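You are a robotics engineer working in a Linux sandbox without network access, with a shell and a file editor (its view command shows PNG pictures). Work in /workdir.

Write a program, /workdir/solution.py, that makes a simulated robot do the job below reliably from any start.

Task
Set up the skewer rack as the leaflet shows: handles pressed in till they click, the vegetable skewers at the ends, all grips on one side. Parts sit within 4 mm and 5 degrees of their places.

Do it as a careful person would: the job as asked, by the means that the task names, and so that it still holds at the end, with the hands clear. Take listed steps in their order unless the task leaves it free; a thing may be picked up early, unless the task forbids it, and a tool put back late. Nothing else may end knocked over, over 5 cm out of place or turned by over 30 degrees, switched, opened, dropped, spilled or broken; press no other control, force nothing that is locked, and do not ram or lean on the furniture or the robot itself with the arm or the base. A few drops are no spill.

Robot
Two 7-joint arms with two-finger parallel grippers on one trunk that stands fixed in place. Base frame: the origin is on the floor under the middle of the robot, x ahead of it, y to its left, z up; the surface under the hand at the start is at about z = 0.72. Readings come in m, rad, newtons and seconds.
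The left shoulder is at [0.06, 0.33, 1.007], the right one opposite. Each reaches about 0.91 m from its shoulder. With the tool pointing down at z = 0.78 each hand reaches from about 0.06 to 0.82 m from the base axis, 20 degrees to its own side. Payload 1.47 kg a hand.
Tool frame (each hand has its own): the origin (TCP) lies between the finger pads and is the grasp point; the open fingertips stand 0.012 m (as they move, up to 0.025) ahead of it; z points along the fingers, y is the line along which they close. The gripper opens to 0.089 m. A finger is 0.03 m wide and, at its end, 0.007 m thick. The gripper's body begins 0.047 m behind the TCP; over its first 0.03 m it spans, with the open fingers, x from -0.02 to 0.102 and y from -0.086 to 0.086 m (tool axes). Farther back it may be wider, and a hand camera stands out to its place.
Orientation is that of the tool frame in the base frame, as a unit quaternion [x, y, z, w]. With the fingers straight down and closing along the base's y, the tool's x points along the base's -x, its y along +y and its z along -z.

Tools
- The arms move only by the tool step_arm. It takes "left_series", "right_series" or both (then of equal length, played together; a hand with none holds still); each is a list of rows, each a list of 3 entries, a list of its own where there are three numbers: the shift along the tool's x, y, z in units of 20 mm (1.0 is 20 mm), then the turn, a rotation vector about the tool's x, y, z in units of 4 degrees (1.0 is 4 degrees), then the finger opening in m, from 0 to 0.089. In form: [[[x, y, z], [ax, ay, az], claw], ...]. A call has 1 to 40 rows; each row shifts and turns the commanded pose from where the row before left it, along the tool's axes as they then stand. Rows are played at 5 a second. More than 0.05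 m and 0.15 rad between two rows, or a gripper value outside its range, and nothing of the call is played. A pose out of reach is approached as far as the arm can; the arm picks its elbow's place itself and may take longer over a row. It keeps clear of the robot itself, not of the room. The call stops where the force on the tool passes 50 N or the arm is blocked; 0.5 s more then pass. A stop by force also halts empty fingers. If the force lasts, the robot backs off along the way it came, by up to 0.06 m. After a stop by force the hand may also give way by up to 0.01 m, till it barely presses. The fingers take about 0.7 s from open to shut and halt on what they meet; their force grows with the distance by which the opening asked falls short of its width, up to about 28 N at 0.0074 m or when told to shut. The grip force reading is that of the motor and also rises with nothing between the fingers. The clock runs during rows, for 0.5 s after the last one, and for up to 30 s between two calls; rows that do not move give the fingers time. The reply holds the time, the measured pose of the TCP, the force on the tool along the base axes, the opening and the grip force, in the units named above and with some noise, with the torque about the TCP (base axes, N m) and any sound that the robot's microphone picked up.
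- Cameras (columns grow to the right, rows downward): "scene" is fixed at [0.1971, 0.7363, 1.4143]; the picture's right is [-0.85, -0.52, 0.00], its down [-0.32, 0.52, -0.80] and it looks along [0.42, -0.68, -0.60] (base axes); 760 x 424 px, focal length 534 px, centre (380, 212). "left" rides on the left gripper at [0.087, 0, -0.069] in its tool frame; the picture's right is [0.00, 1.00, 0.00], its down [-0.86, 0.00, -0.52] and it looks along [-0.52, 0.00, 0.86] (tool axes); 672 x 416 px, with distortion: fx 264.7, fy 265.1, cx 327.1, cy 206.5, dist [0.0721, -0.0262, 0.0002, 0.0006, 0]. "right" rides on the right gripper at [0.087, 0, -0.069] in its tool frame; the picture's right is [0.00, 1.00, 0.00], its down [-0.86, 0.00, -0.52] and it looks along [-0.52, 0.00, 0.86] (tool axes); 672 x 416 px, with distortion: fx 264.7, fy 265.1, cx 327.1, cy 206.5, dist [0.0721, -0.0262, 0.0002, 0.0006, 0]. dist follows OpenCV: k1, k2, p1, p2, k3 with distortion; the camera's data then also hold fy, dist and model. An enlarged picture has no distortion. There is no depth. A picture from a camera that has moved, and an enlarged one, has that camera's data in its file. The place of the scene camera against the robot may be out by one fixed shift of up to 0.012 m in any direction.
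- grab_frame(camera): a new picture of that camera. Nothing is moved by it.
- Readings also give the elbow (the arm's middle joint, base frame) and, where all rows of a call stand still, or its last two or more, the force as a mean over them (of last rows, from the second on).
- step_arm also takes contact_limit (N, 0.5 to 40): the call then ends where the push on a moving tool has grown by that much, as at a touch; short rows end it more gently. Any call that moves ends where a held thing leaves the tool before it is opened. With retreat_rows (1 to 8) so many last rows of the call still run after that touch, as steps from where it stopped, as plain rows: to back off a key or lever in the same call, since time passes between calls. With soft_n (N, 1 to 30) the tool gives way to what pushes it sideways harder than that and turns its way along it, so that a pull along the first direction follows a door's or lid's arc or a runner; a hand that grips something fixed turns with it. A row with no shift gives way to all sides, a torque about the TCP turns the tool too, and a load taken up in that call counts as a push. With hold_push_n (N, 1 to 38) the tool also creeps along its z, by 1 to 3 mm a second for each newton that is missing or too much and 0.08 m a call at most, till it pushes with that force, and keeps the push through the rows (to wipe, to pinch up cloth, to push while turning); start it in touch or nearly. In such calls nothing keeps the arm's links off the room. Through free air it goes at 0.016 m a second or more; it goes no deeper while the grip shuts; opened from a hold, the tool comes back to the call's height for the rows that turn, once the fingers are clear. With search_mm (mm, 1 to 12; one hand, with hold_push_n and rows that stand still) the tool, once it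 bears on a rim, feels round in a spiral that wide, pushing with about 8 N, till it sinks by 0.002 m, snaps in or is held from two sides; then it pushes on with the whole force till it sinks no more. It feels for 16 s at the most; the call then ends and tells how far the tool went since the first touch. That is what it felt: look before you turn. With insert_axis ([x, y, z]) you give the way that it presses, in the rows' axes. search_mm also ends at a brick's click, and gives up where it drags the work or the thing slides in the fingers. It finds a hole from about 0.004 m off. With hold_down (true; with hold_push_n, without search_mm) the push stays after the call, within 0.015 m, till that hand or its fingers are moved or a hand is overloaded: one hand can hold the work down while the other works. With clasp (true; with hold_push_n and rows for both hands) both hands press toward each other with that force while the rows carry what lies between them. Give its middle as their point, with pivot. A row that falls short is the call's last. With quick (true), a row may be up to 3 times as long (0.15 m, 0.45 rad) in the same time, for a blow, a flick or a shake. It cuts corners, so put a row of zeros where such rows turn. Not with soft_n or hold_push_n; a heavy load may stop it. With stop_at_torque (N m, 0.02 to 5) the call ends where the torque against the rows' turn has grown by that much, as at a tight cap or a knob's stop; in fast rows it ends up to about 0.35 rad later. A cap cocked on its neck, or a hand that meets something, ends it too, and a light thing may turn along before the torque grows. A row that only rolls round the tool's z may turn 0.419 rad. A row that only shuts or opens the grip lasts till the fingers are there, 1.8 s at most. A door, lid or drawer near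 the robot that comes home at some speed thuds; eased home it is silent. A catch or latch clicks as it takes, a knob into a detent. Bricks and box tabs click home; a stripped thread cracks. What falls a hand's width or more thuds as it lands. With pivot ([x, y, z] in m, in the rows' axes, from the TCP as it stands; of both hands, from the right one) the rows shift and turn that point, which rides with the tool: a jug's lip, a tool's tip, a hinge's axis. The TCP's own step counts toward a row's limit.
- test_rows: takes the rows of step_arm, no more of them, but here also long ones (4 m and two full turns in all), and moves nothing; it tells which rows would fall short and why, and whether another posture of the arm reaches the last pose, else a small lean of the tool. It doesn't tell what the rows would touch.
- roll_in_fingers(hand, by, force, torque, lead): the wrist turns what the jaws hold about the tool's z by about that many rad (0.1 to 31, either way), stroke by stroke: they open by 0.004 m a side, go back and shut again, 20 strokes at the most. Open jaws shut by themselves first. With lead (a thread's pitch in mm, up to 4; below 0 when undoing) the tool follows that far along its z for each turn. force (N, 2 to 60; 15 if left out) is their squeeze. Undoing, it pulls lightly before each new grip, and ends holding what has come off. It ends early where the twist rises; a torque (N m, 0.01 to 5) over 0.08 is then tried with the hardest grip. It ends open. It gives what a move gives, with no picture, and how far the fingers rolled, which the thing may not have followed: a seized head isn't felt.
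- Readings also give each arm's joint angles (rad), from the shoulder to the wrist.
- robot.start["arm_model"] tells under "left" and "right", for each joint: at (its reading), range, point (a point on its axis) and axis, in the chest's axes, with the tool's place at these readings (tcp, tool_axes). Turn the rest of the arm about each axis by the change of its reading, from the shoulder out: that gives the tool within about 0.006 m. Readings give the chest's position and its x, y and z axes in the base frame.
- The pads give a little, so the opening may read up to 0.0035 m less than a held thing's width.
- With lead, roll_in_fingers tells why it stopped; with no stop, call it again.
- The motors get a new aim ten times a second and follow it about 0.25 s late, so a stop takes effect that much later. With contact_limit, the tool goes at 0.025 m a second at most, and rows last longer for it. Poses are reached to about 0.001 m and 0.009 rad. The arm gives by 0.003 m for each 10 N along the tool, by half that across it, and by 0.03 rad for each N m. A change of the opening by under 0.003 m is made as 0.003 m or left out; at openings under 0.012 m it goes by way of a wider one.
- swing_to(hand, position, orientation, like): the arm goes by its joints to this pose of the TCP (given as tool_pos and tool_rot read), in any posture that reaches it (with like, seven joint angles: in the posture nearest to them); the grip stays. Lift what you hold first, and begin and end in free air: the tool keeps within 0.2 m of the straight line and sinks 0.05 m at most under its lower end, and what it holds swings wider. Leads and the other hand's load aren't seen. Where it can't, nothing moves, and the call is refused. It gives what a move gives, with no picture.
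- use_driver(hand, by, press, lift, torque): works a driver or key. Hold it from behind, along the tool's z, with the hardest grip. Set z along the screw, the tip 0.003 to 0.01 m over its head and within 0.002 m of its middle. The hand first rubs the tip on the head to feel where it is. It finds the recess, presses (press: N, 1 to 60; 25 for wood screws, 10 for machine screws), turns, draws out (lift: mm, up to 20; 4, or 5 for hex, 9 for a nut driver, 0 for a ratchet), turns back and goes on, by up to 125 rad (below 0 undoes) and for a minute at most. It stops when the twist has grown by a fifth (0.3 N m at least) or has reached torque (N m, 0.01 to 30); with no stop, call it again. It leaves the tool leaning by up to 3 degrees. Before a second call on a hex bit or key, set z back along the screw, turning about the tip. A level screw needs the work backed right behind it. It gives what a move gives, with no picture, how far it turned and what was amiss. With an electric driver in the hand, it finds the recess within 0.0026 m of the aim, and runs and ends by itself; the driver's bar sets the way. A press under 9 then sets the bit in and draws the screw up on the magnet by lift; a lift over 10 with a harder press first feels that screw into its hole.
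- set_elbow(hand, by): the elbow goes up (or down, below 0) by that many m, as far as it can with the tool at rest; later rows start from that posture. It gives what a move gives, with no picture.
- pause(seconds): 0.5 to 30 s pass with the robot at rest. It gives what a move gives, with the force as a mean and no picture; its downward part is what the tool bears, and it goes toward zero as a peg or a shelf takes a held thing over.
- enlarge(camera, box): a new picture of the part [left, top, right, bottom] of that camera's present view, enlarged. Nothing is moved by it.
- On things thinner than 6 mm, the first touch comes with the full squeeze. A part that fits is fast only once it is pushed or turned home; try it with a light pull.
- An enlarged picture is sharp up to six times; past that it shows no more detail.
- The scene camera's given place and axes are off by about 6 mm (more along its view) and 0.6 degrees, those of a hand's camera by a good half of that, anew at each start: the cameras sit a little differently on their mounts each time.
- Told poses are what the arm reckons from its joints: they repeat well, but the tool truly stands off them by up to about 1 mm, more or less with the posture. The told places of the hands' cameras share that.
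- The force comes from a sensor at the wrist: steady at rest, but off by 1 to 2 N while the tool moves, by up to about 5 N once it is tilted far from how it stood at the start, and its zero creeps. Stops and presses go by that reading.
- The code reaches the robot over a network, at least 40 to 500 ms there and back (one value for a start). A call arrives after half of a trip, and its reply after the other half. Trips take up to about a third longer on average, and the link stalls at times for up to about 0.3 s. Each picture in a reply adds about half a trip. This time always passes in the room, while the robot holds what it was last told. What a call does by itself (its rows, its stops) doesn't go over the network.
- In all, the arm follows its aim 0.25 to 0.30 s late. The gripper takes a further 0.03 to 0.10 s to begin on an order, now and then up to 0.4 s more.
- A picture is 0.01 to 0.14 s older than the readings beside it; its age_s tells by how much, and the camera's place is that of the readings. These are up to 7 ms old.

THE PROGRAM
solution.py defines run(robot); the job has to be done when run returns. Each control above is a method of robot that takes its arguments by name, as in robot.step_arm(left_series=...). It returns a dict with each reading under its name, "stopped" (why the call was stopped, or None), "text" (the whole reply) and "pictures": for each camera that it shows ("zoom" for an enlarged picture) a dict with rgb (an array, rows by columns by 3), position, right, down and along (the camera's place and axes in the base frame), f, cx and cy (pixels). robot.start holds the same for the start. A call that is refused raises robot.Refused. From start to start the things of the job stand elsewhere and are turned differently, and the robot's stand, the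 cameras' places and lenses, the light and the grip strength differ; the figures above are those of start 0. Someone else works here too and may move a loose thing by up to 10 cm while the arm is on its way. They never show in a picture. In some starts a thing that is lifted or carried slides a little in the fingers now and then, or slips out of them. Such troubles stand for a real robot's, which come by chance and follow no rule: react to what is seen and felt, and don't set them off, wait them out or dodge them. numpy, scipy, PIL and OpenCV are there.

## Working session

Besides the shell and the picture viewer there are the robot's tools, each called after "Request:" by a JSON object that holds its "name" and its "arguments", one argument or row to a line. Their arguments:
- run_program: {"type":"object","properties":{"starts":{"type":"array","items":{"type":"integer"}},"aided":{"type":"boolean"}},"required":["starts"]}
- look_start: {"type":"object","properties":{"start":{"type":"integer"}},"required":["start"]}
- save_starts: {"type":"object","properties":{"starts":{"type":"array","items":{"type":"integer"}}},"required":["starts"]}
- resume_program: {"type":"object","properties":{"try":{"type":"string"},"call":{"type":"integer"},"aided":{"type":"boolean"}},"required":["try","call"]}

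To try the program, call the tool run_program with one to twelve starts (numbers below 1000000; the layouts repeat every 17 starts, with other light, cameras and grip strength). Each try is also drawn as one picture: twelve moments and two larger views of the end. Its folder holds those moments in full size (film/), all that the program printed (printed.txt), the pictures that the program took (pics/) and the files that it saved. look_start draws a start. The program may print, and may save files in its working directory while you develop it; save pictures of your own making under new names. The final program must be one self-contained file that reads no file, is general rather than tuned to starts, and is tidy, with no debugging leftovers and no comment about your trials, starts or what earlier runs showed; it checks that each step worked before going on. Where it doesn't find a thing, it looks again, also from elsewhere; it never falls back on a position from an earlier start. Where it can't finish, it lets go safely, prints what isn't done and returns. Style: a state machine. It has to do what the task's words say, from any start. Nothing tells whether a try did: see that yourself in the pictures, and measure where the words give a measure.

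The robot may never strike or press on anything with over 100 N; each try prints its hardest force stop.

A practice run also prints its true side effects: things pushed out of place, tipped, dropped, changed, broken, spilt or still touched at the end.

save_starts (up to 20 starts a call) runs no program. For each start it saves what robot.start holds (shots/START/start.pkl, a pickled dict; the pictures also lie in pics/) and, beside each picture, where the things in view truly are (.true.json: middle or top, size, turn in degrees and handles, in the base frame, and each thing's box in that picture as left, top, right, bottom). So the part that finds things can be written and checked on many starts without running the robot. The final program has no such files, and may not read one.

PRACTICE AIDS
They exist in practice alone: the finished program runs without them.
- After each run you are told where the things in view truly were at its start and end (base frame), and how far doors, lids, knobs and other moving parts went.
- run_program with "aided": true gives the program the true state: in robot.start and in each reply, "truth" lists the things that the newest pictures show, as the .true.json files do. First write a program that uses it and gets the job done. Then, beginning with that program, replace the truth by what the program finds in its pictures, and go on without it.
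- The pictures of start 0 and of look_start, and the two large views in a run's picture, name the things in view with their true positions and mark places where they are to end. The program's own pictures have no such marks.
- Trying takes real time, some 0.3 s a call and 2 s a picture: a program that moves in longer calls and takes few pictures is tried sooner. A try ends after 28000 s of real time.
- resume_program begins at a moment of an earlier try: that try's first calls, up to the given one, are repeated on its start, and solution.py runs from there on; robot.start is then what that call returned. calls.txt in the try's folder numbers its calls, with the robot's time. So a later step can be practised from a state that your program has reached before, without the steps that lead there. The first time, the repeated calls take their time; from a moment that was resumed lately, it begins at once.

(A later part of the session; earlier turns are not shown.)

```bash
cd /workdir; ls; ls src dev; wc -l src/*; cat build.sh
```

```text
build.sh
dev
mont.py
pics
runs
shots
solution.py
src
src_v1
start0
summ.py
v
dev:
b1.py
b2.py
b3.py
c1.py
col.py
data.py
f1.py
f2.py
f3.py
h1.py
h2.py
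h3.py
hb.py
he10.npy
k1.py
k2.py
lay.py
lib0.py
lint.py
m1.py
m2.py
m3.py
m4.py
m5.py
mb.py
meas.py
mounts.pkl
odd.py
p1.py
p2.py
post.py
proto.py
q1.py
r1.py
s1.py
s2.py
sub.py
t.py
v1.py
v2.py
v3.py
v4.py
vis.py
w.py
wrap.py

src:
a_geom.py
b_arm.py
c_dims.py
d1_view.py
d2_fit.py
e2_views.py
e_plan.py
f_bench.py
g_job.py
   90 src/a_geom.py
  177 src/b_arm.py
  245 src/c_dims.py
  191 src/d1_view.py
   93 src/d2_fit.py
   44 src/e2_views.py
   94 src/e_plan.py
  192 src/f_bench.py
  376 src/g_job.py
 1502 total
#!/bin/sh
cd /workdir
cat src/a_geom.py src/b_arm.py src/c_dims.py src/d1_view.py src/d2_fit.py src/e_plan.py src/e2_views.py src/f_bench.py src/g_job.py > /tmp/all.py
python - "$1" <<'P'
import re,sys
s=open('/tmp/all.py').read()
s=re.sub(r'\n+(# -{20})',r'\n\n\n\1',s)
if sys.argv[1]=='dev': s+=open('dev/wrap.py').read()
open('solution.py','w').write(s); compile(s,'solution.py','exec'); print(s.count('\n'),'lines')
P
```

```bash
cd /workdir; cat src/a_geom.py src/b_arm.py src/c_dims.py
```

```text
"""Sets up the skewer rack: drip pan, rails, handles, lamb skewers, vegetable skewers.

The hand cameras find every thing by fitting a model of its edges and colours to their pictures.
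One hand carries a part while the other watches from the side. Lengths are in metres, angles in
radians, and a pose is a 4 x 4 matrix.
"""
import collections
import functools
import itertools
from dataclasses import dataclass

import cv2
import numpy as np
from scipy.spatial.transform import Rotation

TABLE = 0.72
UP = np.array([0.0, 0.0, 1.0])
DEG = np.pi / 180


class Setback(Exception):
    """A step did not work out."""


# ---------------------------------------------------------------------------------------- poses

def pose(x=0.0, y=0.0, z=0.0, yaw=0.0, pitch=0.0, roll=0.0):
    result = np.eye(4)
    result[:3, :3] = Rotation.from_euler("ZYX", [yaw, pitch, roll]).as_matrix()
    result[:3, 3] = x, y, z
    return result


def step(vector):
    """The pose of a shift and a rotation vector, or the poses of a table of them."""
    result = np.tile(np.eye(4), vector.shape[:-1] + (1, 1))
    result[..., :3, :3] = Rotation.from_rotvec(vector[..., 3:]).as_matrix()
    result[..., :3, 3] = vector[..., :3]
    return result


def between(start, end):
    """The shift and rotation vector that lead from one pose to another, in the first one's axes."""
    relative = inverse(start) @ end
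    return np.r_[relative[:3, 3], Rotation.from_matrix(relative[:3, :3]).as_rotvec()]


def inverse(frame):
    result = np.eye(4)
    result[:3, :3] = frame[:3, :3].T
    result[:3, 3] = -frame[:3, :3].T @ frame[:3, 3]
    return result


def apply(frame, points):
    return np.asarray(points, float) @ frame[:3, :3].T + frame[:3, 3]


def shifted(frame, offset):
    result = frame.copy()
    result[:3, 3] += offset
    return result


def raised(frame, height):
    return shifted(frame, height * UP)


def heading(frame):
    return np.arctan2(frame[1, 0], frame[0, 0])


def footprint(frame):
    """The level pose on the table right under a pose."""
    return pose(frame[0, 3], frame[1, 3], TABLE, heading(frame))


def unit(vectors):
    return vectors / np.maximum(np.linalg.norm(vectors, axis=-1, keepdims=True), 1e-12)


def near_angle(angle, centre=0.0):
    """The same angle, within half a turn of the centre."""
    return (angle - centre + np.pi) % (2 * np.pi) - np.pi + centre


def length(vector):
    return float(np.linalg.norm(vector))


# ----------------------------------------------------------------------------------------- arms

POINTING_DOWN = np.diag([-1.0, 1.0, -1.0])
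WIDE_OPEN = 0.089
FINGERTIP = 0.025        # ahead of the TCP
PAD_HALF_WIDTH = 0.015
WRIST_BEHIND = 0.2467    # the wrist lies this far behind the TCP ...
WRIST_ASIDE = 0.076      # ... and this far toward the shoulder
UPPER_ARM, FOREARM = 0.2975, 0.351
FULL_STRETCH = 0.638     # from shoulder to wrist
LEAST_BEND = 0.3         # a straighter wrist may flip over and jam
WRIST_TURN = 148 * DEG   # either way from the middle of its range
CLEAR_HEIGHT = TABLE + 0.108
HAND_OUTLINE = np.array([[0, 0.03, 0.025], [0, -0.03, 0.025], [0.11, 0, -0.05], [0.11, 0, -0.11], [0, 0.08, -0.06],
                         [0, -0.08, -0.06], [-0.05, 0, -0.12], [-0.05, 0, -0.25], [0.05, 0, -0.25]])


def lean_and_yaw(frame):
    """Splits a tool's orientation into a lean from the vertical and a turn about it."""
    axis = np.cross(-UP, frame[:3, 2])
    lean = unit(axis) * np.arctan2(length(axis), -frame[2, 2])
    return lean, heading(Rotation.from_rotvec(-lean).as_matrix() @ frame[:3, :3] @ POINTING_DOWN)


def tool_pose(position, lean, yaw):
    result = step(np.r_[position, lean]) @ pose(yaw=yaw)
    result[:3, :3] = result[:3, :3] @ POINTING_DOWN
    return result


class Arm:
    """One arm: its latest readings, what it can reach, and its moves."""

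    def __init__(self, robot, side):
        self.robot, self.side = robot, side
        self.sign = 1 if side == "left" else -1
        self.shoulder = np.array([0.06, 0.33 * self.sign, 1.007])
        self.read(robot.start)
        self.opening = min(self.width, WIDE_OPEN)
        self.clicked = False
        self.cargo = []      # points around what it holds, in the tool's frame
        self.other = None

    def read(self, reply):
        self.pose = np.eye(4)
        self.pose[:3, :3] = Rotation.from_quat(reply[f"{self.side}_tool_rot"]).as_matrix()
        self.pose[:3, 3] = reply[f"{self.side}_tool_pos"]
        self.width = reply[f"{self.side}_width"]
        self.force = np.array(reply.get(f"{self.side}_mean force", reply[f"{self.side}_wrist_force"]))
        self.wrist_angle = reply[f"{self.side}_joint angles"][6]

    def bearing(self, frame):
        """The direction from the shoulder to the wrist, seen from above."""
        span = frame[:3, 3] - WRIST_BEHIND * frame[:3, 2] - self.shoulder
        return np.arctan2(span[1], span[0])

    def span(self, frame):
        """The vector from the shoulder to the wrist."""
        axis = frame[:3, 2]
        span = frame[:3, 3] - WRIST_BEHIND * axis - self.shoulder
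        return span - WRIST_ASIDE * unit(span - axis * (span @ axis))

    def stretch(self, frame):
        return length(self.span(frame))

    def bend(self, frame):
        """How far the tool points down from the line of the forearm, with the elbow up."""
        stretch, ahead, axis = self.stretch(frame), unit(self.span(frame)), frame[:3, 2]
        slope = np.arccos(min(1.0, (stretch ** 2 + FOREARM ** 2 - UPPER_ARM ** 2) / (2 * stretch * FOREARM)))
        return np.arctan2(axis @ unit(ahead * ahead[2] - UP), axis @ ahead) - slope

    def twist(self, frame):
        """How far the last joint stands from the middle of its range."""
        return near_angle(lean_and_yaw(frame)[1] - self.bearing(frame) - np.pi)

    def strain(self, frame):
        """Nothing for a comfortable pose, 1 at a limit of the arm and endless beyond."""
        stretch = self.stretch(frame)
        if not 0.22 < stretch < FULL_STRETCH:
            return np.inf
        margins = np.array([(FULL_STRETCH - stretch) / 0.04, (WRIST_TURN - abs(self.twist(frame))) / 0.6,
                            (self.bend(frame) - LEAST_BEND) / 0.35])
        return np.sum(np.maximum(1 - margins, 0) ** 2) if margins.min() > 0 else np.inf

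    def path(self, goals, stride, swing=0.14):
        """The poses that lead through the goals, turning the way that the wrist allows."""
        poses = [self.pose]
        lean, yaw = lean_and_yaw(self.pose)
        yaw = near_angle(yaw, self.bearing(self.pose) + np.pi + self.sign * self.wrist_angle)
        for goal in goals:
            goal_lean, goal_yaw = lean_and_yaw(goal)
            slight = abs(near_angle(goal_yaw - yaw)) < 20 * DEG
            goal_yaw = near_angle(goal_yaw, yaw if slight else self.bearing(goal) + np.pi)
            start = np.r_[poses[-1][:3, 3], lean, yaw]
            change = np.r_[goal[:3, 3], goal_lean, goal_yaw] - start
            count = int(np.ceil(max(length(change[:3]) / stride, (length(change[3:6]) + abs(change[6])) / swing, 1)))
            shares = np.r_[0.4, np.ones(count - 1), 0.6] if count > 2 else np.ones(count)
            for done in np.cumsum(shares) / shares.sum():
                point = start + change * done
                poses.append(tool_pose(point[:3], point[3:6], point[6]))
            lean, yaw = goal_lean, goal_yaw
        return poses

    def rows(self, goals, stride, swing=0.14):
        moves = [between(*pair) for pair in itertools.pairwise(self.path(goals, stride, swing))]
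        return [[(move[:3] / 0.02).tolist(), (move[3:] / (4 * DEG)).tolist(), self.opening] for move in moves]

    def route(self, goal):
        """The goals that take the hand and its cargo over everything on the table."""
        outline = np.vstack([HAND_OUTLINE, *self.cargo])
        droop = max(frame[2, 3] - apply(frame, outline)[:, 2].min() for frame in self.path([goal], 0.2, 0.3))
        height = CLEAR_HEIGHT + droop
        above = [raised(frame, height - frame[2, 3]) for frame in (self.pose, goal) if frame[2, 3] < height - 0.004]
        return above + [goal]

    def still(self, count):
        return [[[0.0] * 3, [0.0] * 3, self.opening]] * count

    def play(self, rows, **options):
        """Plays the rows and returns why they were stopped, or None."""
        for first in range(0, len(rows), 40):
            reply = self.robot.step_arm(**{f"{self.side}_series": rows[first:first + 40]}, **options)
            self.read(reply)
            self.other.read(reply)
            self.clicked |= any(word in str(reply.get("heard", "")) for word in ("snap", "click"))
            if reply["stopped"]:
                return reply["stopped"]
        return None

    def can_go(self, *goals):
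        """Asks the robot whether the arm gets through the goals."""
        rows = self.rows(goals, stride=0.25, swing=0.6)
        try:
            return "every row is in reach" in self.robot.test_rows(**{f"{self.side}_series": rows[:40]})["text"]
        except self.robot.Refused:
            return False

    def go(self, *goals, stride=0.04, slack=0.012):
        """Moves through free air and comes to rest."""
        for remaining in (goals, goals[-1:]):
            stopped = self.play(self.rows(remaining, stride) + self.still(1))
            if stopped:
                raise Setback(f"the {self.side} arm stopped: {stopped}")
            if length(self.pose[:3, 3] - goals[-1][:3, 3]) < slack:
                return
        raise Setback(f"the {self.side} arm fell short of {goals[-1][:3, 3].round(3)}")

    def travel(self, goal, **options):
        self.go(*self.route(goal), **options)

    def rise(self, height):
        """Backs out along the fingers and goes up, drawing in as far as the reach needs."""
        clear, goal = self.pose @ pose(z=-0.035), raised(self.pose, height)
        while self.stretch(goal) > FULL_STRETCH - 0.01:
            goal = shifted(goal, 0.005 * unit((self.shoulder - goal[:3, 3]) * (1, 1, 0)))
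        self.go(clear, goal, slack=0.04)

    def settle(self, goal, points):
        """Trims the pose till the points, which ride with the tool, are right above where they should be."""
        for _ in range(3):
            if np.linalg.norm((apply(self.pose, points) - apply(goal, points))[:, :2], axis=1).max() < 0.0007:
                return
            self.go(self.pose @ step(0.7 * between(self.pose, goal)))

    def feel(self, goal, limit=3.0, stride=0.005):
        """Moves slowly and tells whether something was touched on the way."""
        return self.play(self.rows([goal], stride), contact_limit=limit) is not None

    def nudge(self, offset, stride=0.004):
        """Shifts the arm's aim, whatever is in the way, and waits for a steady reading of the force."""
        stopped = self.play(self.rows([shifted(self.pose, offset)], stride) + self.still(2))
        if stopped:
            raise Setback(f"the {self.side} arm stopped: {stopped}")

    def grip(self, opening):
        self.opening = opening
        self.play(self.still(1))
# ---------------------------------------------------------------------------------------- parts
# The frame of a part lies in the middle of its foot, with x along it. That of a skewer lies in
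# the middle of its grip, with x toward the tip.

BASE = (0.116, 0.082, 0.022)      # half length, half width, height
EAR = (0.140, 0.042)              # half length over the ears, half width of an ear
RECESS = (0.104, 0.060, 0.008)    # half length, half width, height of its floor
SLOT_Y = 0.071
HOLE = (0.128, 0.030)
PAN = (0.102, 0.058, 0.026)
RAIL = (0.108, 0.0015, 0.060)
NOTCHES = (-0.085, -0.051, -0.017, 0.017, 0.051, 0.085)
HANDLE_GRIP_HEIGHT = 0.068        # above the tips of the pins
FOOD = (0.049, 0.160)             # from the middle of a skewer's grip
SKEWER_TIP = 0.202

# What tells an edge (any contrast, warmer inside, darker inside) or a surface in a picture.
CONTRAST, WARMER, DARKER, RED, WOOD, GREENS, BROWN, BLACK, GREY = range(9)
COLOURS = {RED: ((-14, 16), (0.22, 2), (0.12, 2)),     # hue, saturation, brightness
           WOOD: ((25, 64), (0.2, 2), (0.25, 2)),
           GREENS: ((60, 115), (0.35, 2), (0.12, 2)),
           BROWN: ((15, 32), (0.27, 2), (0.1, 0.78)),
           BLACK: ((-360, 360), (-1, 0.22), (-1, 0.45)),
           GREY: ((-360, 360), (-1, 0.2), (0.25, 2))}
X, Y, Z = np.eye(3)
CORNER, MARKING, ROUND = np.cos(45 * DEG), 0.0, -1.0


class Model:
    """What a thing looks like: points on its edges, coloured points, and boxes that hide things.

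    An edge is a thin rod. It shows where its outline faces within a spread of its outward direction.
    """

    def __init__(self, period=np.pi):
        self.period = period               # of its looks, as it turns on the table
        self.edges = np.zeros((0, 13))     # point, tangent, outward, radius, spread, cue, scatter
        self.patches = np.zeros((0, 4))    # point, cue
        self.boxes = np.zeros((0, 2, 3))

    def edge(self, start, end, cue, outward=Z, spread=CORNER, radius=0.0, scatter=0.0003, spacing=0.005):
        start, end = np.array(start, float), np.array(end, float)
        count = max(1, round(length(end - start) / spacing))
        points = start + np.outer((np.arange(count) + 0.5) / count, end - start)
        common = np.r_[unit(end - start), unit(np.array(outward, float)), radius, spread, cue, scatter]
        self.edges = np.vstack([self.edges, np.c_[points, np.tile(common, (count, 1))]])

    def rod(self, start, end, radius, cue, **options):
        self.edge(start, end, cue, spread=ROUND, radius=radius, **options)

    def ring(self, centre, axis, size, cue, facing, count=12, **options):
        """A circle; facing tells whether it is the upper (1) or lower (-1) rim of a disc, or flat (0)."""
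        first = unit(np.cross(axis, (0.1, 1.0, 0.2)))
        for angle in np.arange(count) * 2 * np.pi / count:
            radial = np.cos(angle) * first + np.sin(angle) * np.cross(axis, first)
            point, half = centre + size * radial, 1e-4 * np.cross(axis, radial)
            self.edge(point - half, point + half, cue, radial + facing * axis, CORNER if facing else MARKING, **options)

    def prism(self, corners, low, high, cue, radius=0.0, **options):
        """An upright solid over a counter-clockwise polygon, with edges rounded by the radius."""
        corners = np.c_[corners, np.zeros(len(corners))]
        sides = unit(np.roll(corners, -1, 0) - corners)
        normals = np.cross(sides, Z)
        for index, (start, end) in enumerate(zip(corners, np.roll(corners, -1, 0))):
            inset, trim = radius * normals[index], radius * sides[index]
            for level, facing in ((low + radius, -1), (high - radius, 1)):
                self.edge(start - inset + trim + level * Z, end - inset - trim + level * Z, cue,
                          normals[index] + facing * Z, radius=radius, **options)
            if np.cross(sides[index - 1], sides[index])[2] > 0.9:
                outward = normals[index - 1] + normals[index]
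                self.edge(start - radius * outward + (low + radius) * Z, start - radius * outward + (high - radius) * Z,
                          cue, outward, radius=radius, **options)

    def box(self, low, high):
        self.boxes = np.concatenate([self.boxes, np.sort([low, high], axis=0)[None]])

    def paint(self, xs, ys, zs, cue):
        self.patches = np.vstack([self.patches, [(*point, cue) for point in itertools.product(xs, ys, zs)]])

    def include(self, other, frame):
        """Adds another model, shifted and turned by right angles."""
        turn, edges = frame[:3, :3].T, other.edges
        self.edges = np.vstack([self.edges, np.c_[apply(frame, edges[:, :3]), edges[:, 3:6] @ turn, edges[:, 6:9] @ turn, edges[:, 9:]]])
        self.patches = np.vstack([self.patches, np.c_[apply(frame, other.patches[:, :3]), other.patches[:, 3]]])
        self.boxes = np.concatenate([self.boxes, np.sort(apply(frame, other.boxes), axis=1)])
        return self

    def corners(self):
        """The corners of a box around the thing."""
        low = (self.edges[:, :3] - self.edges[:, 9:10]).min(axis=0)
        high = (self.edges[:, :3] + self.edges[:, 9:10]).max(axis=0)
        return np.array(list(itertools.product(*zip(low, high))))


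def rectangle(x, y, half_length, half_width):
    return np.array([(1, -1), (1, 1), (-1, 1), (-1, -1)]) * (half_length, half_width) + (x, y)


def base_model():
    model, (body, width, top) = Model(), BASE
    half = np.array([(body, -width), (body, -EAR[1]), (EAR[0], -EAR[1]), EAR, (body, EAR[1]), (body, width)])
    model.prism(np.vstack([half, -half]), 0, top, WARMER, radius=0.0015, spacing=0.007)
    model.box((-body, -width, 0), (body, width, RECESS[2]))
    for side in (-1, 1):
        model.box((-body, side * RECESS[1], 0), (body, side * width, top))
        model.box((side * RECESS[0], -width, 0), (side * body, width, top))
        model.box((side * body, -EAR[1], 0), (side * EAR[0], EAR[1], top))
        model.paint(np.linspace(-0.1, 0.1, 12), [side * 0.078], [top], RED)
        model.paint([side * 0.11, side * 0.134], np.linspace(-0.02, 0.02, 3), [top], RED)
        for other in (-1, 1):
            model.ring(np.array([side * HOLE[0], other * HOLE[1], top - 0.0008]), Z, 0.0033, DARKER, 0, count=8)
    model.paint(np.linspace(-0.08, 0.08, 5), np.linspace(-0.04, 0.04, 3), [RECESS[2]], RED)
    return model


def holder_model():
    model = Model(period=2 * np.pi)
    model.prism(rectangle(0, 0, 0.116, 0.070), 0, 0.006, CONTRAST, radius=0.001, spacing=0.008)
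    model.box((-0.116, -0.070, 0), (0.116, 0.070, 0.006))
    blocks = [(0, y, 0.116, 0.011) for y in (0.002, 0.057)] + [(x, -0.056, 0.042, 0.012) for x in (-0.06, 0.06)]
    for x, y, half_length, half_width in blocks:
        model.prism(rectangle(x, y, half_length, half_width), 0, 0.020, CONTRAST, radius=0.001, spacing=0.01)
        model.box((x - half_length, y - half_width, 0), (x + half_length, y + half_width, 0.020))
        model.paint(x + np.linspace(-0.9, 0.9, 6) * half_length, y + np.array([-0.007, 0.007]), [0.020], WOOD)
    model.paint(np.linspace(-0.105, 0.105, 6), (-0.026, 0.03), [0.006], WOOD)
    for y, side in itertools.product((0.002, 0.057), (-1, 1)):
        start, end = ((x, y + side * 0.002, 0.020) for x in (-RAIL[0], RAIL[0]))
        model.edge(start, end, DARKER, side * Y, MARKING, spacing=0.008)
    return model


def pan_model():
    model, (long, wide, top), bend, wall = Model(), PAN, 0.010, 0.0007
    for angle in np.arange(4) * np.pi / 2:
        outward, along = np.round(pose(yaw=angle)[:3, :2].T)
        reach, half = abs(outward @ PAN), abs(along @ PAN) - bend
        middle = (reach - wall) * outward + (top - wall) * Z
        model.rod(middle - half * along, middle + half * along, wall, CONTRAST, scatter=0.0006, spacing=0.008)
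        foot = (reach - 0.005) * outward + 0.005 * Z
        model.edge(foot - half * along, foot + half * along, CONTRAST, outward - Z, radius=0.005,
                   scatter=0.001, spacing=0.016)
        floor = (reach - 0.007) * outward + 0.003 * Z
        model.edge(floor - half * along, floor + half * along, CONTRAST, outward, MARKING, scatter=0.002, spacing=0.016)
        model.box(reach * outward - half * along, (reach - 0.002) * outward + half * along + top * Z)
        centre = middle + half * along - (bend - wall) * outward
        arc = [centre + (bend - wall) * (np.cos(turn) * outward + np.sin(turn) * along) for turn in np.linspace(0, np.pi / 2, 4)]
        for start, end in itertools.pairwise(arc):
            model.rod(start, end, wall, CONTRAST, scatter=0.0008)
    model.box((-long, -wide, 0), (long, wide, 0.003))
    model.paint(np.linspace(-0.08, 0.08, 5), np.linspace(-0.04, 0.04, 3), [0.003], GREY)
    return model


def rail_model():
    model, (long, half, top) = Model(), RAIL
    notch = [(0.007, 0), (0.0034, -0.0036), (0.0034, -0.011), (-0.0034, -0.011), (-0.0034, -0.0036), (-0.007, 0)]
    outline = [(-long, 0), (long, 0), (long, top)]
    outline += [(x + dx, top + dz) for x in NOTCHES[::-1] for dx, dz in notch] + [(-long, top)]
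    outline = np.array([(x, 0, z) for x, z in outline])
    for start, end in zip(outline, np.roll(outline, -1, 0)):
        outward = np.cross(Y, unit(end - start))
        for face in (-half * Y, half * Y):
            if outward[2] > 0.5:
                model.edge(start + face, end + face, CONTRAST, face, MARKING, spacing=0.007)
            else:
                model.edge(start + face, end + face, CONTRAST, outward + unit(face), spacing=0.004 + 0.016 * abs(outward[2]))
    model.box((-long, -half, 0), (long, half, top - 0.011))
    return model


def handle_model():
    model, top, bend = Model(), HANDLE_GRIP_HEIGHT, 0.008
    model.rod((-0.019, 0, top), (0.019, 0, top), 0.008, DARKER, spacing=0.004)
    model.box((-0.021, -0.0065, top - 0.0065), (0.021, 0.0065, top + 0.0065))
    model.paint(np.linspace(-0.017, 0.017, 6), [0], [top + 0.007], BLACK)
    for side in (-1, 1):
        foot = side * HOLE[1] * X
        model.ring(np.array([side * 0.018, 0, top]), side * X, 0.005, DARKER, 1, radius=0.003, scatter=0.0005)
        model.rod(foot + 0.002 * Z, foot + 0.012 * Z, 0.003, CONTRAST, spacing=0.004)
        model.rod(foot + 0.017 * Z, foot + (top - bend) * Z, 0.003, CONTRAST, spacing=0.004)
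        model.ring(foot + 0.013 * Z, Z, 0.006, CONTRAST, -1)
        model.ring(foot + 0.0155 * Z, Z, 0.006, CONTRAST, 1)
        model.box(foot + (-0.0028, -0.0028, 0), foot + (0.0028, 0.0028, top - bend))
        model.box(foot + (-0.0052, -0.0052, 0.0125), foot + (0.0052, 0.0052, 0.016))
        arc = [foot + (side * bend * (np.cos(turn) - 1), 0, top + bend * (np.sin(turn) - 1)) for turn in np.linspace(0, np.pi / 3, 3)]
        for start, end in itertools.pairwise(arc):
            model.rod(start, end, 0.003, CONTRAST, scatter=0.0006)
    return model


def skewer_model(colour, pitch, slice_width):
    model = Model(period=2 * np.pi)
    model.rod(-0.018 * X, 0.018 * X, 0.006, WARMER, spacing=0.004)
    model.box((-0.020, -0.005, -0.005), (0.020, 0.005, 0.005))
    model.paint(np.linspace(-0.016, 0.016, 9), [0], [0.005], BROWN)
    for side in (-1, 1):
        model.ring(side * 0.018 * X, side * X, 0.004, WARMER, 1, radius=0.002)
        for start, end in ((0.023, FOOD[0] - 0.003), (FOOD[1] + 0.004, SKEWER_TIP - 0.010)):
            model.edge((start, side * 0.0025, 0), (end, side * 0.0025, 0), CONTRAST, side * Y, MARKING, scatter=0.0006)
    food = Model()
    food.prism(rectangle(np.mean(FOOD), 0, np.ptp(FOOD) / 2, 0.011), -0.011, 0.011, WARMER, radius=0.004, scatter=0.0015)
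    model.include(food, pose())
    model.box((FOOD[0], -0.010, -0.010), (FOOD[1], 0.010, 0.010))
    model.paint(np.mean(FOOD) + pitch * np.arange(-1.5, 2), (-0.005, 0, 0.005), [0.010], colour)
    for index, side, (face, along) in itertools.product((-1, 0, 1), (-1, 1), ((Y, Z), (-Y, Z), (Z, Y), (-Z, Y))):
        middle = (np.mean(FOOD) + index * pitch + side * slice_width / 2) * X + 0.0097 * face
        model.edge(middle - 0.007 * along, middle + 0.007 * along, CONTRAST, X, MARKING, scatter=0.001, spacing=0.007)
    return model


def hand_model(width, with_camera):
    """Only the boxes of a gripper, for what it hides."""
    model, tip = Model(), FINGERTIP + 0.001 - 1.55 * width ** 2
    for side in (-1, 1):
        model.box((-0.017, side * (width / 2 - 0.001), tip - 0.042), (0.017, side * (width / 2 + 0.010), tip))
        model.box((-0.019, side * width / 2, -0.06), (0.019, side * (width / 2 + 0.019), tip - 0.028))
        model.box((-0.020, -side * 0.002, -0.10), (0.020, side * (width / 2 + 0.042), -0.042))
    if with_camera:
        model.box((-0.040, -0.052, -0.32), (0.040, 0.052, -0.06))
        model.box((0.070, -0.021, -0.108), (0.120, 0.021, -0.057))
        model.box((0.030, -0.009, -0.18), (0.110, 0.009, -0.09))
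    return model


def fingertips_model():
    """The tips of the wide open fingers, as their own hand's camera sees them."""
    model, inner, outer = Model(), WIDE_OPEN / 2, WIDE_OPEN / 2 + 0.0079
    for side in (-1, 1):
        for start, end, outward in (((0.015, inner + 0.002, 0.0105), (0.015, outer - 0.001, 0.0105), X + Z),
                                    ((0.015, outer, 0.0085), (0.015, outer, -0.0055), X + Y),
                                    ((0.011, inner, 0.0102), (-0.011, inner, 0.0102), Z - Y),
                                    ((-0.014, inner, 0.007), (-0.014, inner, -0.017), -X - Y)):
            start, end, outward = np.array([start, end, outward]) * (1, side, 1)
            model.edge(start, end, CONTRAST, outward, spacing=length(end - start) / 7)
    return model


MODELS = {"base": base_model(), "holder": holder_model(), "pan": pan_model(), "rail": rail_model(),
          "handle": handle_model(), "lamb": skewer_model(RED, 0.030, 0.0075),
          "vegetable": skewer_model(GREENS, 0.031, 0.012), "fingertips": fingertips_model()}
STOWED = {"rail": [pose(0, y, 0.006) for y in (0.002, 0.057)],       # where the holder keeps its parts
          "handle": [pose(x, -0.056, 0.007) for x in (-0.06, 0.06)]}
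```

```bash
cd /workdir; cat src/d1_view.py src/d2_fit.py
```

```text
# ------------------------------------------------------------------------------------- pictures

def doubt(shift, turn):
    """How far a pose may be off along and about its three axes, from millimetres and degrees."""
    return np.maximum(np.r_[np.ones(3) * shift / 1000, np.ones(3) * turn * DEG], 1e-6)


SURE = doubt(0, 0)


class Body:
    """A thing, where it is believed to be, and how far that may be off, turning about a pivot."""

    def __init__(self, model, frame, spread=SURE, pivot=(0, 0, 0)):
        self.model, self.pose, self.guess = model, frame, frame
        self.spread, self.pivot = spread, pose(*pivot)

    def corners(self):
        return apply(self.pose, self.model.corners)

    def departure(self):
        return between(self.guess @ self.pivot, self.pose @ self.pivot)

    def moved(self, vector):
        return self.pose @ self.pivot @ step(vector) @ inverse(self.pivot)

    def leverage(self, points, normals):
        """How far each kind of move carries the points along their normals."""
        local = inverse(self.pose @ self.pivot)
        normals = normals @ local[:3, :3].T
        return np.c_[normals, np.cross(apply(local, points), normals)]


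def hidden(points, eye, bodies):
    """Which of the points lie behind a box of the bodies, seen from the eye."""
    result = np.zeros(len(points), bool)
    for body in bodies:
        local = inverse(body.pose)
        starts, end = apply(local, points)[:, None], apply(local, eye)
        rays = np.where(abs(end - starts) < 1e-9, 1e-9, end - starts)
        enter = (body.model.boxes[:, 0] + 0.0009 - starts) / rays
        leave = (body.model.boxes[:, 1] - 0.0009 - starts) / rays
        first, last = np.minimum(enter, leave).max(axis=2), np.maximum(enter, leave).min(axis=2)
        result |= (np.maximum(first, 0) < np.minimum(last, 1)).any(axis=1)
    return result


def ramp(values, low, high):
    return np.clip((values - low) / (high - low), 0, 1)


def blurred(image, sigma):
    return cv2.GaussianBlur(image, (0, 0), sigma)


def slopes(image):
    return np.dstack([cv2.Sobel(image, cv2.CV_32F, 1, 0), cv2.Sobel(image, cv2.CV_32F, 0, 1)]) / 8


def sample(image, pixels):
    """The image's values at a table of pixels; nothing outside it."""
    return np.atleast_3d(cv2.remap(image, pixels.astype(np.float32), None, cv2.INTER_LINEAR))


class View:
    """A picture without distortion, the camera that took it, and the hands that may be in the way."""

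    def __init__(self, picture, mount, hands):
        self.told = np.eye(4)
        self.told[:3, :3] = Rotation.from_matrix(np.c_[picture["right"], picture["down"], picture["along"]]).as_matrix()
        self.told[:3, 3] = picture["position"]
        self.mount, self.slip, self.hands = mount, Body(None, np.eye(4)), hands
        self.focal, self.centre = picture["f"], np.array([picture["cx"], picture["cy"]])
        self.rgb = blurred(np.asarray(picture["rgb"], np.float32) / 255, 0.7)
        self.size = np.array(self.rgb.shape[1::-1])
        total = self.rgb.sum(axis=2)
        self.darkness = -np.sqrt(total)
        self.warmth = 2 * (self.rgb[..., 0] - self.rgb[..., 2]) / (total + 0.25)
        self.slopes = np.dstack([slopes(self.warmth), slopes(self.darkness)])
        self.cache = {}

    @property
    def pose(self):
        """The told pose, corrected for how the camera sits and for how the arm stood."""
        return self.told @ self.mount.pose @ self.slip.pose

    def shift(self, seen, known):
        """Corrects the camera's pose so that a thing seen at one pose appears at the known one."""
        self.slip.pose = self.slip.pose @ inverse(self.pose) @ known @ inverse(seen) @ self.pose

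    def project(self, points):
        """The pixels of the points, and the size of a pixel there."""
        local = apply(inverse(self.pose), points)
        size = np.maximum(local[..., 2], 1e-3) / self.focal
        return local[..., :2] / size[..., None] + self.centre, size

    def shows(self, points, bodies):
        pixels, size = self.project(points)
        inside = ((pixels > 3) & (pixels < self.size - 4)).all(axis=1) & (size * self.focal > 0.02)
        inside[inside] = ~hidden(points[inside], self.pose[:3, 3], [*bodies, *self.hands])
        return inside

    def outline(self, body):
        """The points of a body's edges that face the right way, their outward normals, cues and scatters."""
        edges, turn = body.model.edges, body.pose[:3, :3].T
        axes, tangents = apply(body.pose, edges[:, :3]), edges[:, 3:6] @ turn
        across = np.cross(tangents, unit(self.pose[:3, 3] - axes))
        clear = np.tile(np.linalg.norm(across, axis=1) > 0.25, 2)
        edges, axes, normals = np.tile(edges, (2, 1)), np.tile(axes, (2, 1)), unit(np.vstack([across, -across]))
        keep = clear & (np.sum(normals * (edges[:, 6:9] @ turn), axis=1) > edges[:, 10] - 1e-3)
        return (axes + edges[:, 9:10] * normals)[keep], normals[keep], edges[keep, 11].astype(int), edges[keep, 12]

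    def directions(self, normals):
        """The normals of edges as they lie in the picture."""
        return unit(normals @ self.pose[:3, :2])

    def measure(self, body, bodies, reach):
        """Looks across a body's visible outline for the nearest clear edges.

        Gives the outline's points and normals, the edges' distances and clearness, and the noise.
        """
        outline = self.outline(body)
        points, normals, cues, scatter = (values[self.shows(outline[0], bodies)] for values in outline)
        if not len(points):
            return points, normals, scatter, scatter, scatter
        pixel = self.project(points)[1]
        noise = np.hypot(scatter, 0.5 * pixel)
        reach = np.maximum(reach, 3 * noise)
        count = int(np.clip(1.4 * np.max(reach / pixel), 6, 60))
        steps, stride = np.arange(-count - 1, count + 2), reach / count
        values = sample(self.slopes, self.project(points[:, None] + (stride[:, None] * steps)[..., None] * normals[:, None])[0])
        direction = self.directions(normals)[:, None]
        warmer, darker = -np.sum(values[..., :2] * direction, axis=2), -np.sum(values[..., 2:] * direction, axis=2)
        response = np.choose(cues[:, None], [np.hypot(warmer, darker), warmer, darker])
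        before, middle, after = response[:, :-2], response[:, 1:-1], response[:, 2:]
        peaks = np.where((middle >= before) & (middle > after), np.maximum(middle, 0), 0)
        best = np.arange(len(points)), np.argmax(np.sqrt(peaks) * np.exp(-(steps[1:-1] / count) ** 2), axis=1)
        fraction = (after - before)[best] / np.maximum(2 * (2 * middle - before - after)[best], 1e-9)
        distance = (steps[1:-1][best[1]] + np.clip(fraction, -0.5, 0.5)) * stride
        return points, normals, distance, ramp(peaks[best], 0.006, 0.025), noise

    def evidence(self, cue, blur):
        """A map of where a cue shows: an edge's direction, doubled if its sign is unknown, or a colour."""
        if (cue, blur) not in self.cache:
            if blur:
                found = blurred(self.evidence(cue, 0), blur) * (max(1, blur / 1.5) if cue < RED else 1)
            elif cue in COLOURS:
                hsv = cv2.cvtColor(self.rgb, cv2.COLOR_RGB2HSV)
                hsv[..., 0] = (hsv[..., 0] + 180) % 360 - 180
                (low, high), soft = np.array(COLOURS[cue], np.float32).T, np.array([4, 0.07, 0.07], np.float32)
                found = np.dstack([ramp(np.minimum(hsv - low, high - hsv) / soft, -1, 1).min(axis=2)] * 2)
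            else:
                warmer, darker = np.moveaxis(-self.slopes.view(np.complex64), 2, 0)
                found = [warmer ** 2 + darker ** 2, warmer, darker][cue]
                found = found / (abs(found) + [0.02 ** 2, 0.02, 0.02][cue])
                found = np.dstack([found.real, found.imag])
            self.cache[cue, blur] = found
        return self.cache[cue, blur]

    def witnesses(self, body, bodies, count):
        """Points of a body that the picture should show, their cues and weights, and the share in sight.

        An edge's weight holds its direction as a complex number. Rare directions and colours weigh more.
        """
        points, normals, cues, _ = self.outline(body)
        shown = np.flatnonzero(self.shows(points, bodies) if bodies else np.ones(len(points)))
        share = len(shown) / len(points)
        shown = shown[np.linspace(0, len(shown) - 1, min(count, len(shown))).astype(int)]
        directions = self.directions(normals[shown]) @ (1, 1j)
        rarity = 1 / (np.sum(np.outer(directions, directions.conj()).real ** 8, axis=1) + 0.1 * len(shown))
        patches = apply(body.pose, body.model.patches[:, :3])
        seen = self.shows(patches, [other for other in bodies if other is not body]) if bodies else slice(None)
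        colours = body.model.patches[seen, 3].astype(int)
        tints = 1 / (np.sum(colours[:, None] == colours, axis=1) + 2)
        tints *= 0.3 / max(tints.sum(), 0.6)
        directions *= np.where(cues[shown] == CONTRAST, directions, 1) * rarity * (1 - tints.sum()) / max(rarity.sum(), 1e-9)
        return np.vstack([points[shown], patches[seen]]), np.r_[cues[shown], colours], np.r_[directions, tints], share

    def likeness(self, body, bodies, frames, blur, count=120):
        """How well the picture shows a body at each of the frames near its pose, and the share in sight."""
        points, cues, weights, share = self.witnesses(body, bodies, count)
        points = np.c_[apply(inverse(body.pose), points), np.ones(len(points))]
        local = (inverse(self.pose) @ frames)[:, :3].astype(np.float32) @ points.T.astype(np.float32)
        pixels = np.moveaxis(self.focal * local[:, :2] / np.maximum(local[:, 2:], 1e-3), 1, 2) + self.centre.astype(np.float32)
        blur = np.clip(2.0 ** np.round(np.log2(blur / self.project(body.corners().mean(axis=0))[1])), 1, 16)
        scores = np.zeros(len(frames))
        for cue in np.unique(cues):
            values, weight = sample(self.evidence(cue, blur), pixels[:, cues == cue]), weights[cues == cue]
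            size = abs(weight)
            scores += np.minimum(values[..., 0] * (weight.real / size) + values[..., 1] * (weight.imag / size), 1) @ size
        return scores, share
# -------------------------------------------------------------------------------------- fitting

EDGE_KINSHIP = 8.0    # so many neighbouring points of an edge tell no more than one


def fit(views, bodies, others=(), reaches=(0.002, 0.001, 0.001), cameras=()):
    """Moves the bodies and cameras, within their doubts, till the outlines lie on the pictures' edges."""
    unknowns = [*bodies, *cameras]
    columns = {body: slice(6 * index, 6 * index + 6) for index, body in enumerate(unknowns)}
    spread = np.concatenate([body.spread for body in unknowns])
    for reach in reaches:
        tables = []
        for view, body in itertools.product(views, bodies):
            points, normals, distance, clearness, noise = view.measure(body, [*bodies, *others], reach)
            rates = np.zeros((len(points), len(spread)))
            rates[:, columns[body]] = body.leverage(points, normals)
            for part in (view.mount, view.slip):
                if part in columns:
                    rates[:, columns[part]] = -Body(None, view.pose, pivot=part.pivot[:3, 3]).leverage(points, normals)
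            tables.append((rates * spread, distance, clearness, noise))
        rates, distance, clearness, noise = map(np.concatenate, zip(*tables))
        departure = np.concatenate([body.departure() for body in unknowns]) / spread
        change = np.zeros(len(spread))
        for slack in reach * np.array([1.0, 0.5, 0.25, 0.12]):
            misfit = (distance - rates @ change) / np.maximum(1.5 * noise, slack)
            weights = clearness / (1 + misfit ** 2) ** 2 / noise ** 2 / EDGE_KINSHIP
            knowledge = rates.T @ (rates * weights[:, None]) + np.eye(len(spread))
            change = np.linalg.solve(knowledge, rates.T @ (weights * distance) - departure)
        for body in unknowns:
            body.pose = body.moved((change * spread)[columns[body]])


def likeness(views, body, others, frames, blur):
    """How well the pictures together show a body at each of the frames, and how much of it they show."""
    scores, shares = zip(*(view.likeness(body, [body, *others], frames, blur) for view in views))
    return np.array(shares) @ np.array(scores) / max(sum(shares), 1e-9), max(shares)


def support(views, body, others=()):
    """How well the pictures bear out a body's pose; nothing if they show too little of it."""
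    scores, share = likeness(views, body, others, body.pose[None], 0.0005)
    return scores[0] * ramp(share, 0.05, 0.15)


def home_in(views, body, others=()):
    """Tries poses all over a body's doubt, then ever closer around the best, and moves it to the very best."""
    random = np.random.default_rng(0)
    lever = np.linalg.norm(np.cross(body.model.corners[:, None] - body.pivot[:3, 3], np.eye(3)), axis=2).max(axis=0)
    moves = np.vstack([np.zeros(6), random.normal(size=(1200, 6)) * body.spread])
    for blur in (0.003, 0.002, 0.001, 0.0007):
        scores = likeness(views, body, others, body.moved(moves), blur)[0] - 0.004 * np.sum((moves / body.spread) ** 2, axis=1)
        best = moves[np.argsort(-scores)[:30]]
        jitter = np.minimum(body.spread, blur / np.r_[1.5, 1.5, 1.5, lever])
        moves = np.vstack([best, np.repeat(best, 20, axis=0) + random.normal(size=(600, 6)) * jitter])
    body.pose = body.moved(best[0])


def sweep(view, model, attitude, centre, radius, count):
    """The places and headings around a centre at which a picture best shows a thing, best first."""
    corners = apply(attitude, model.corners)
    middle = corners.mean(axis=0) * (1, 1, 0)
    line = np.arange(-radius, radius, 0.006)
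    offsets = np.array([(x, y, 0, 0, 0, 0) for x in line for y in line if np.hypot(x, y) < radius])
    offsets = offsets[view.shows(offsets[:, :3] + (*centre[:2], TABLE), [])]
    found, period = [], model.period if attitude[2, 2] > 0.9 else 2 * np.pi
    for yaw in np.arange(0, period, 0.009 / np.linalg.norm((corners - middle)[:, :2], axis=1).max()) if len(offsets) else ():
        body = Body(model, pose(*centre[:2], TABLE, yaw) @ shifted(attitude, -middle))
        frames = step(offsets) @ body.pose
        scores = view.likeness(body, [], frames, 0.005, count=60)[0]
        found += [(scores[index], frames[index]) for index in np.argsort(-scores)[:8 * count]]
    best = []
    for _, frame in sorted(found, key=lambda entry: -entry[0]):
        if len(best) < count and all(gap(model, frame, other) > 0.025 for other in best):
            best.append(frame)
    return best


def gap(model, first, second):
    """How far the corners of a thing lie apart at most between two of its poses."""
    return np.linalg.norm(apply(first, model.corners) - apply(second, model.corners), axis=1).max()


def refine(views, model, frame, spread, others=(), pivot=(0, 0, 0)):
    """The body near a frame that fits the pictures best, and how well they bear it out."""
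    body = Body(model, frame, spread, pivot)
    home_in(views, body, others)
    fit(views, [body], others)
    return body, support(views, body, others)


def turned_like(frame, example, model):
    """Of the poses at which a thing looks the same, the one that points the way of the example."""
    return frame @ pose(yaw=np.pi) if model.period == np.pi and frame[:3, 0] @ example[:3, 0] < 0 else frame
```

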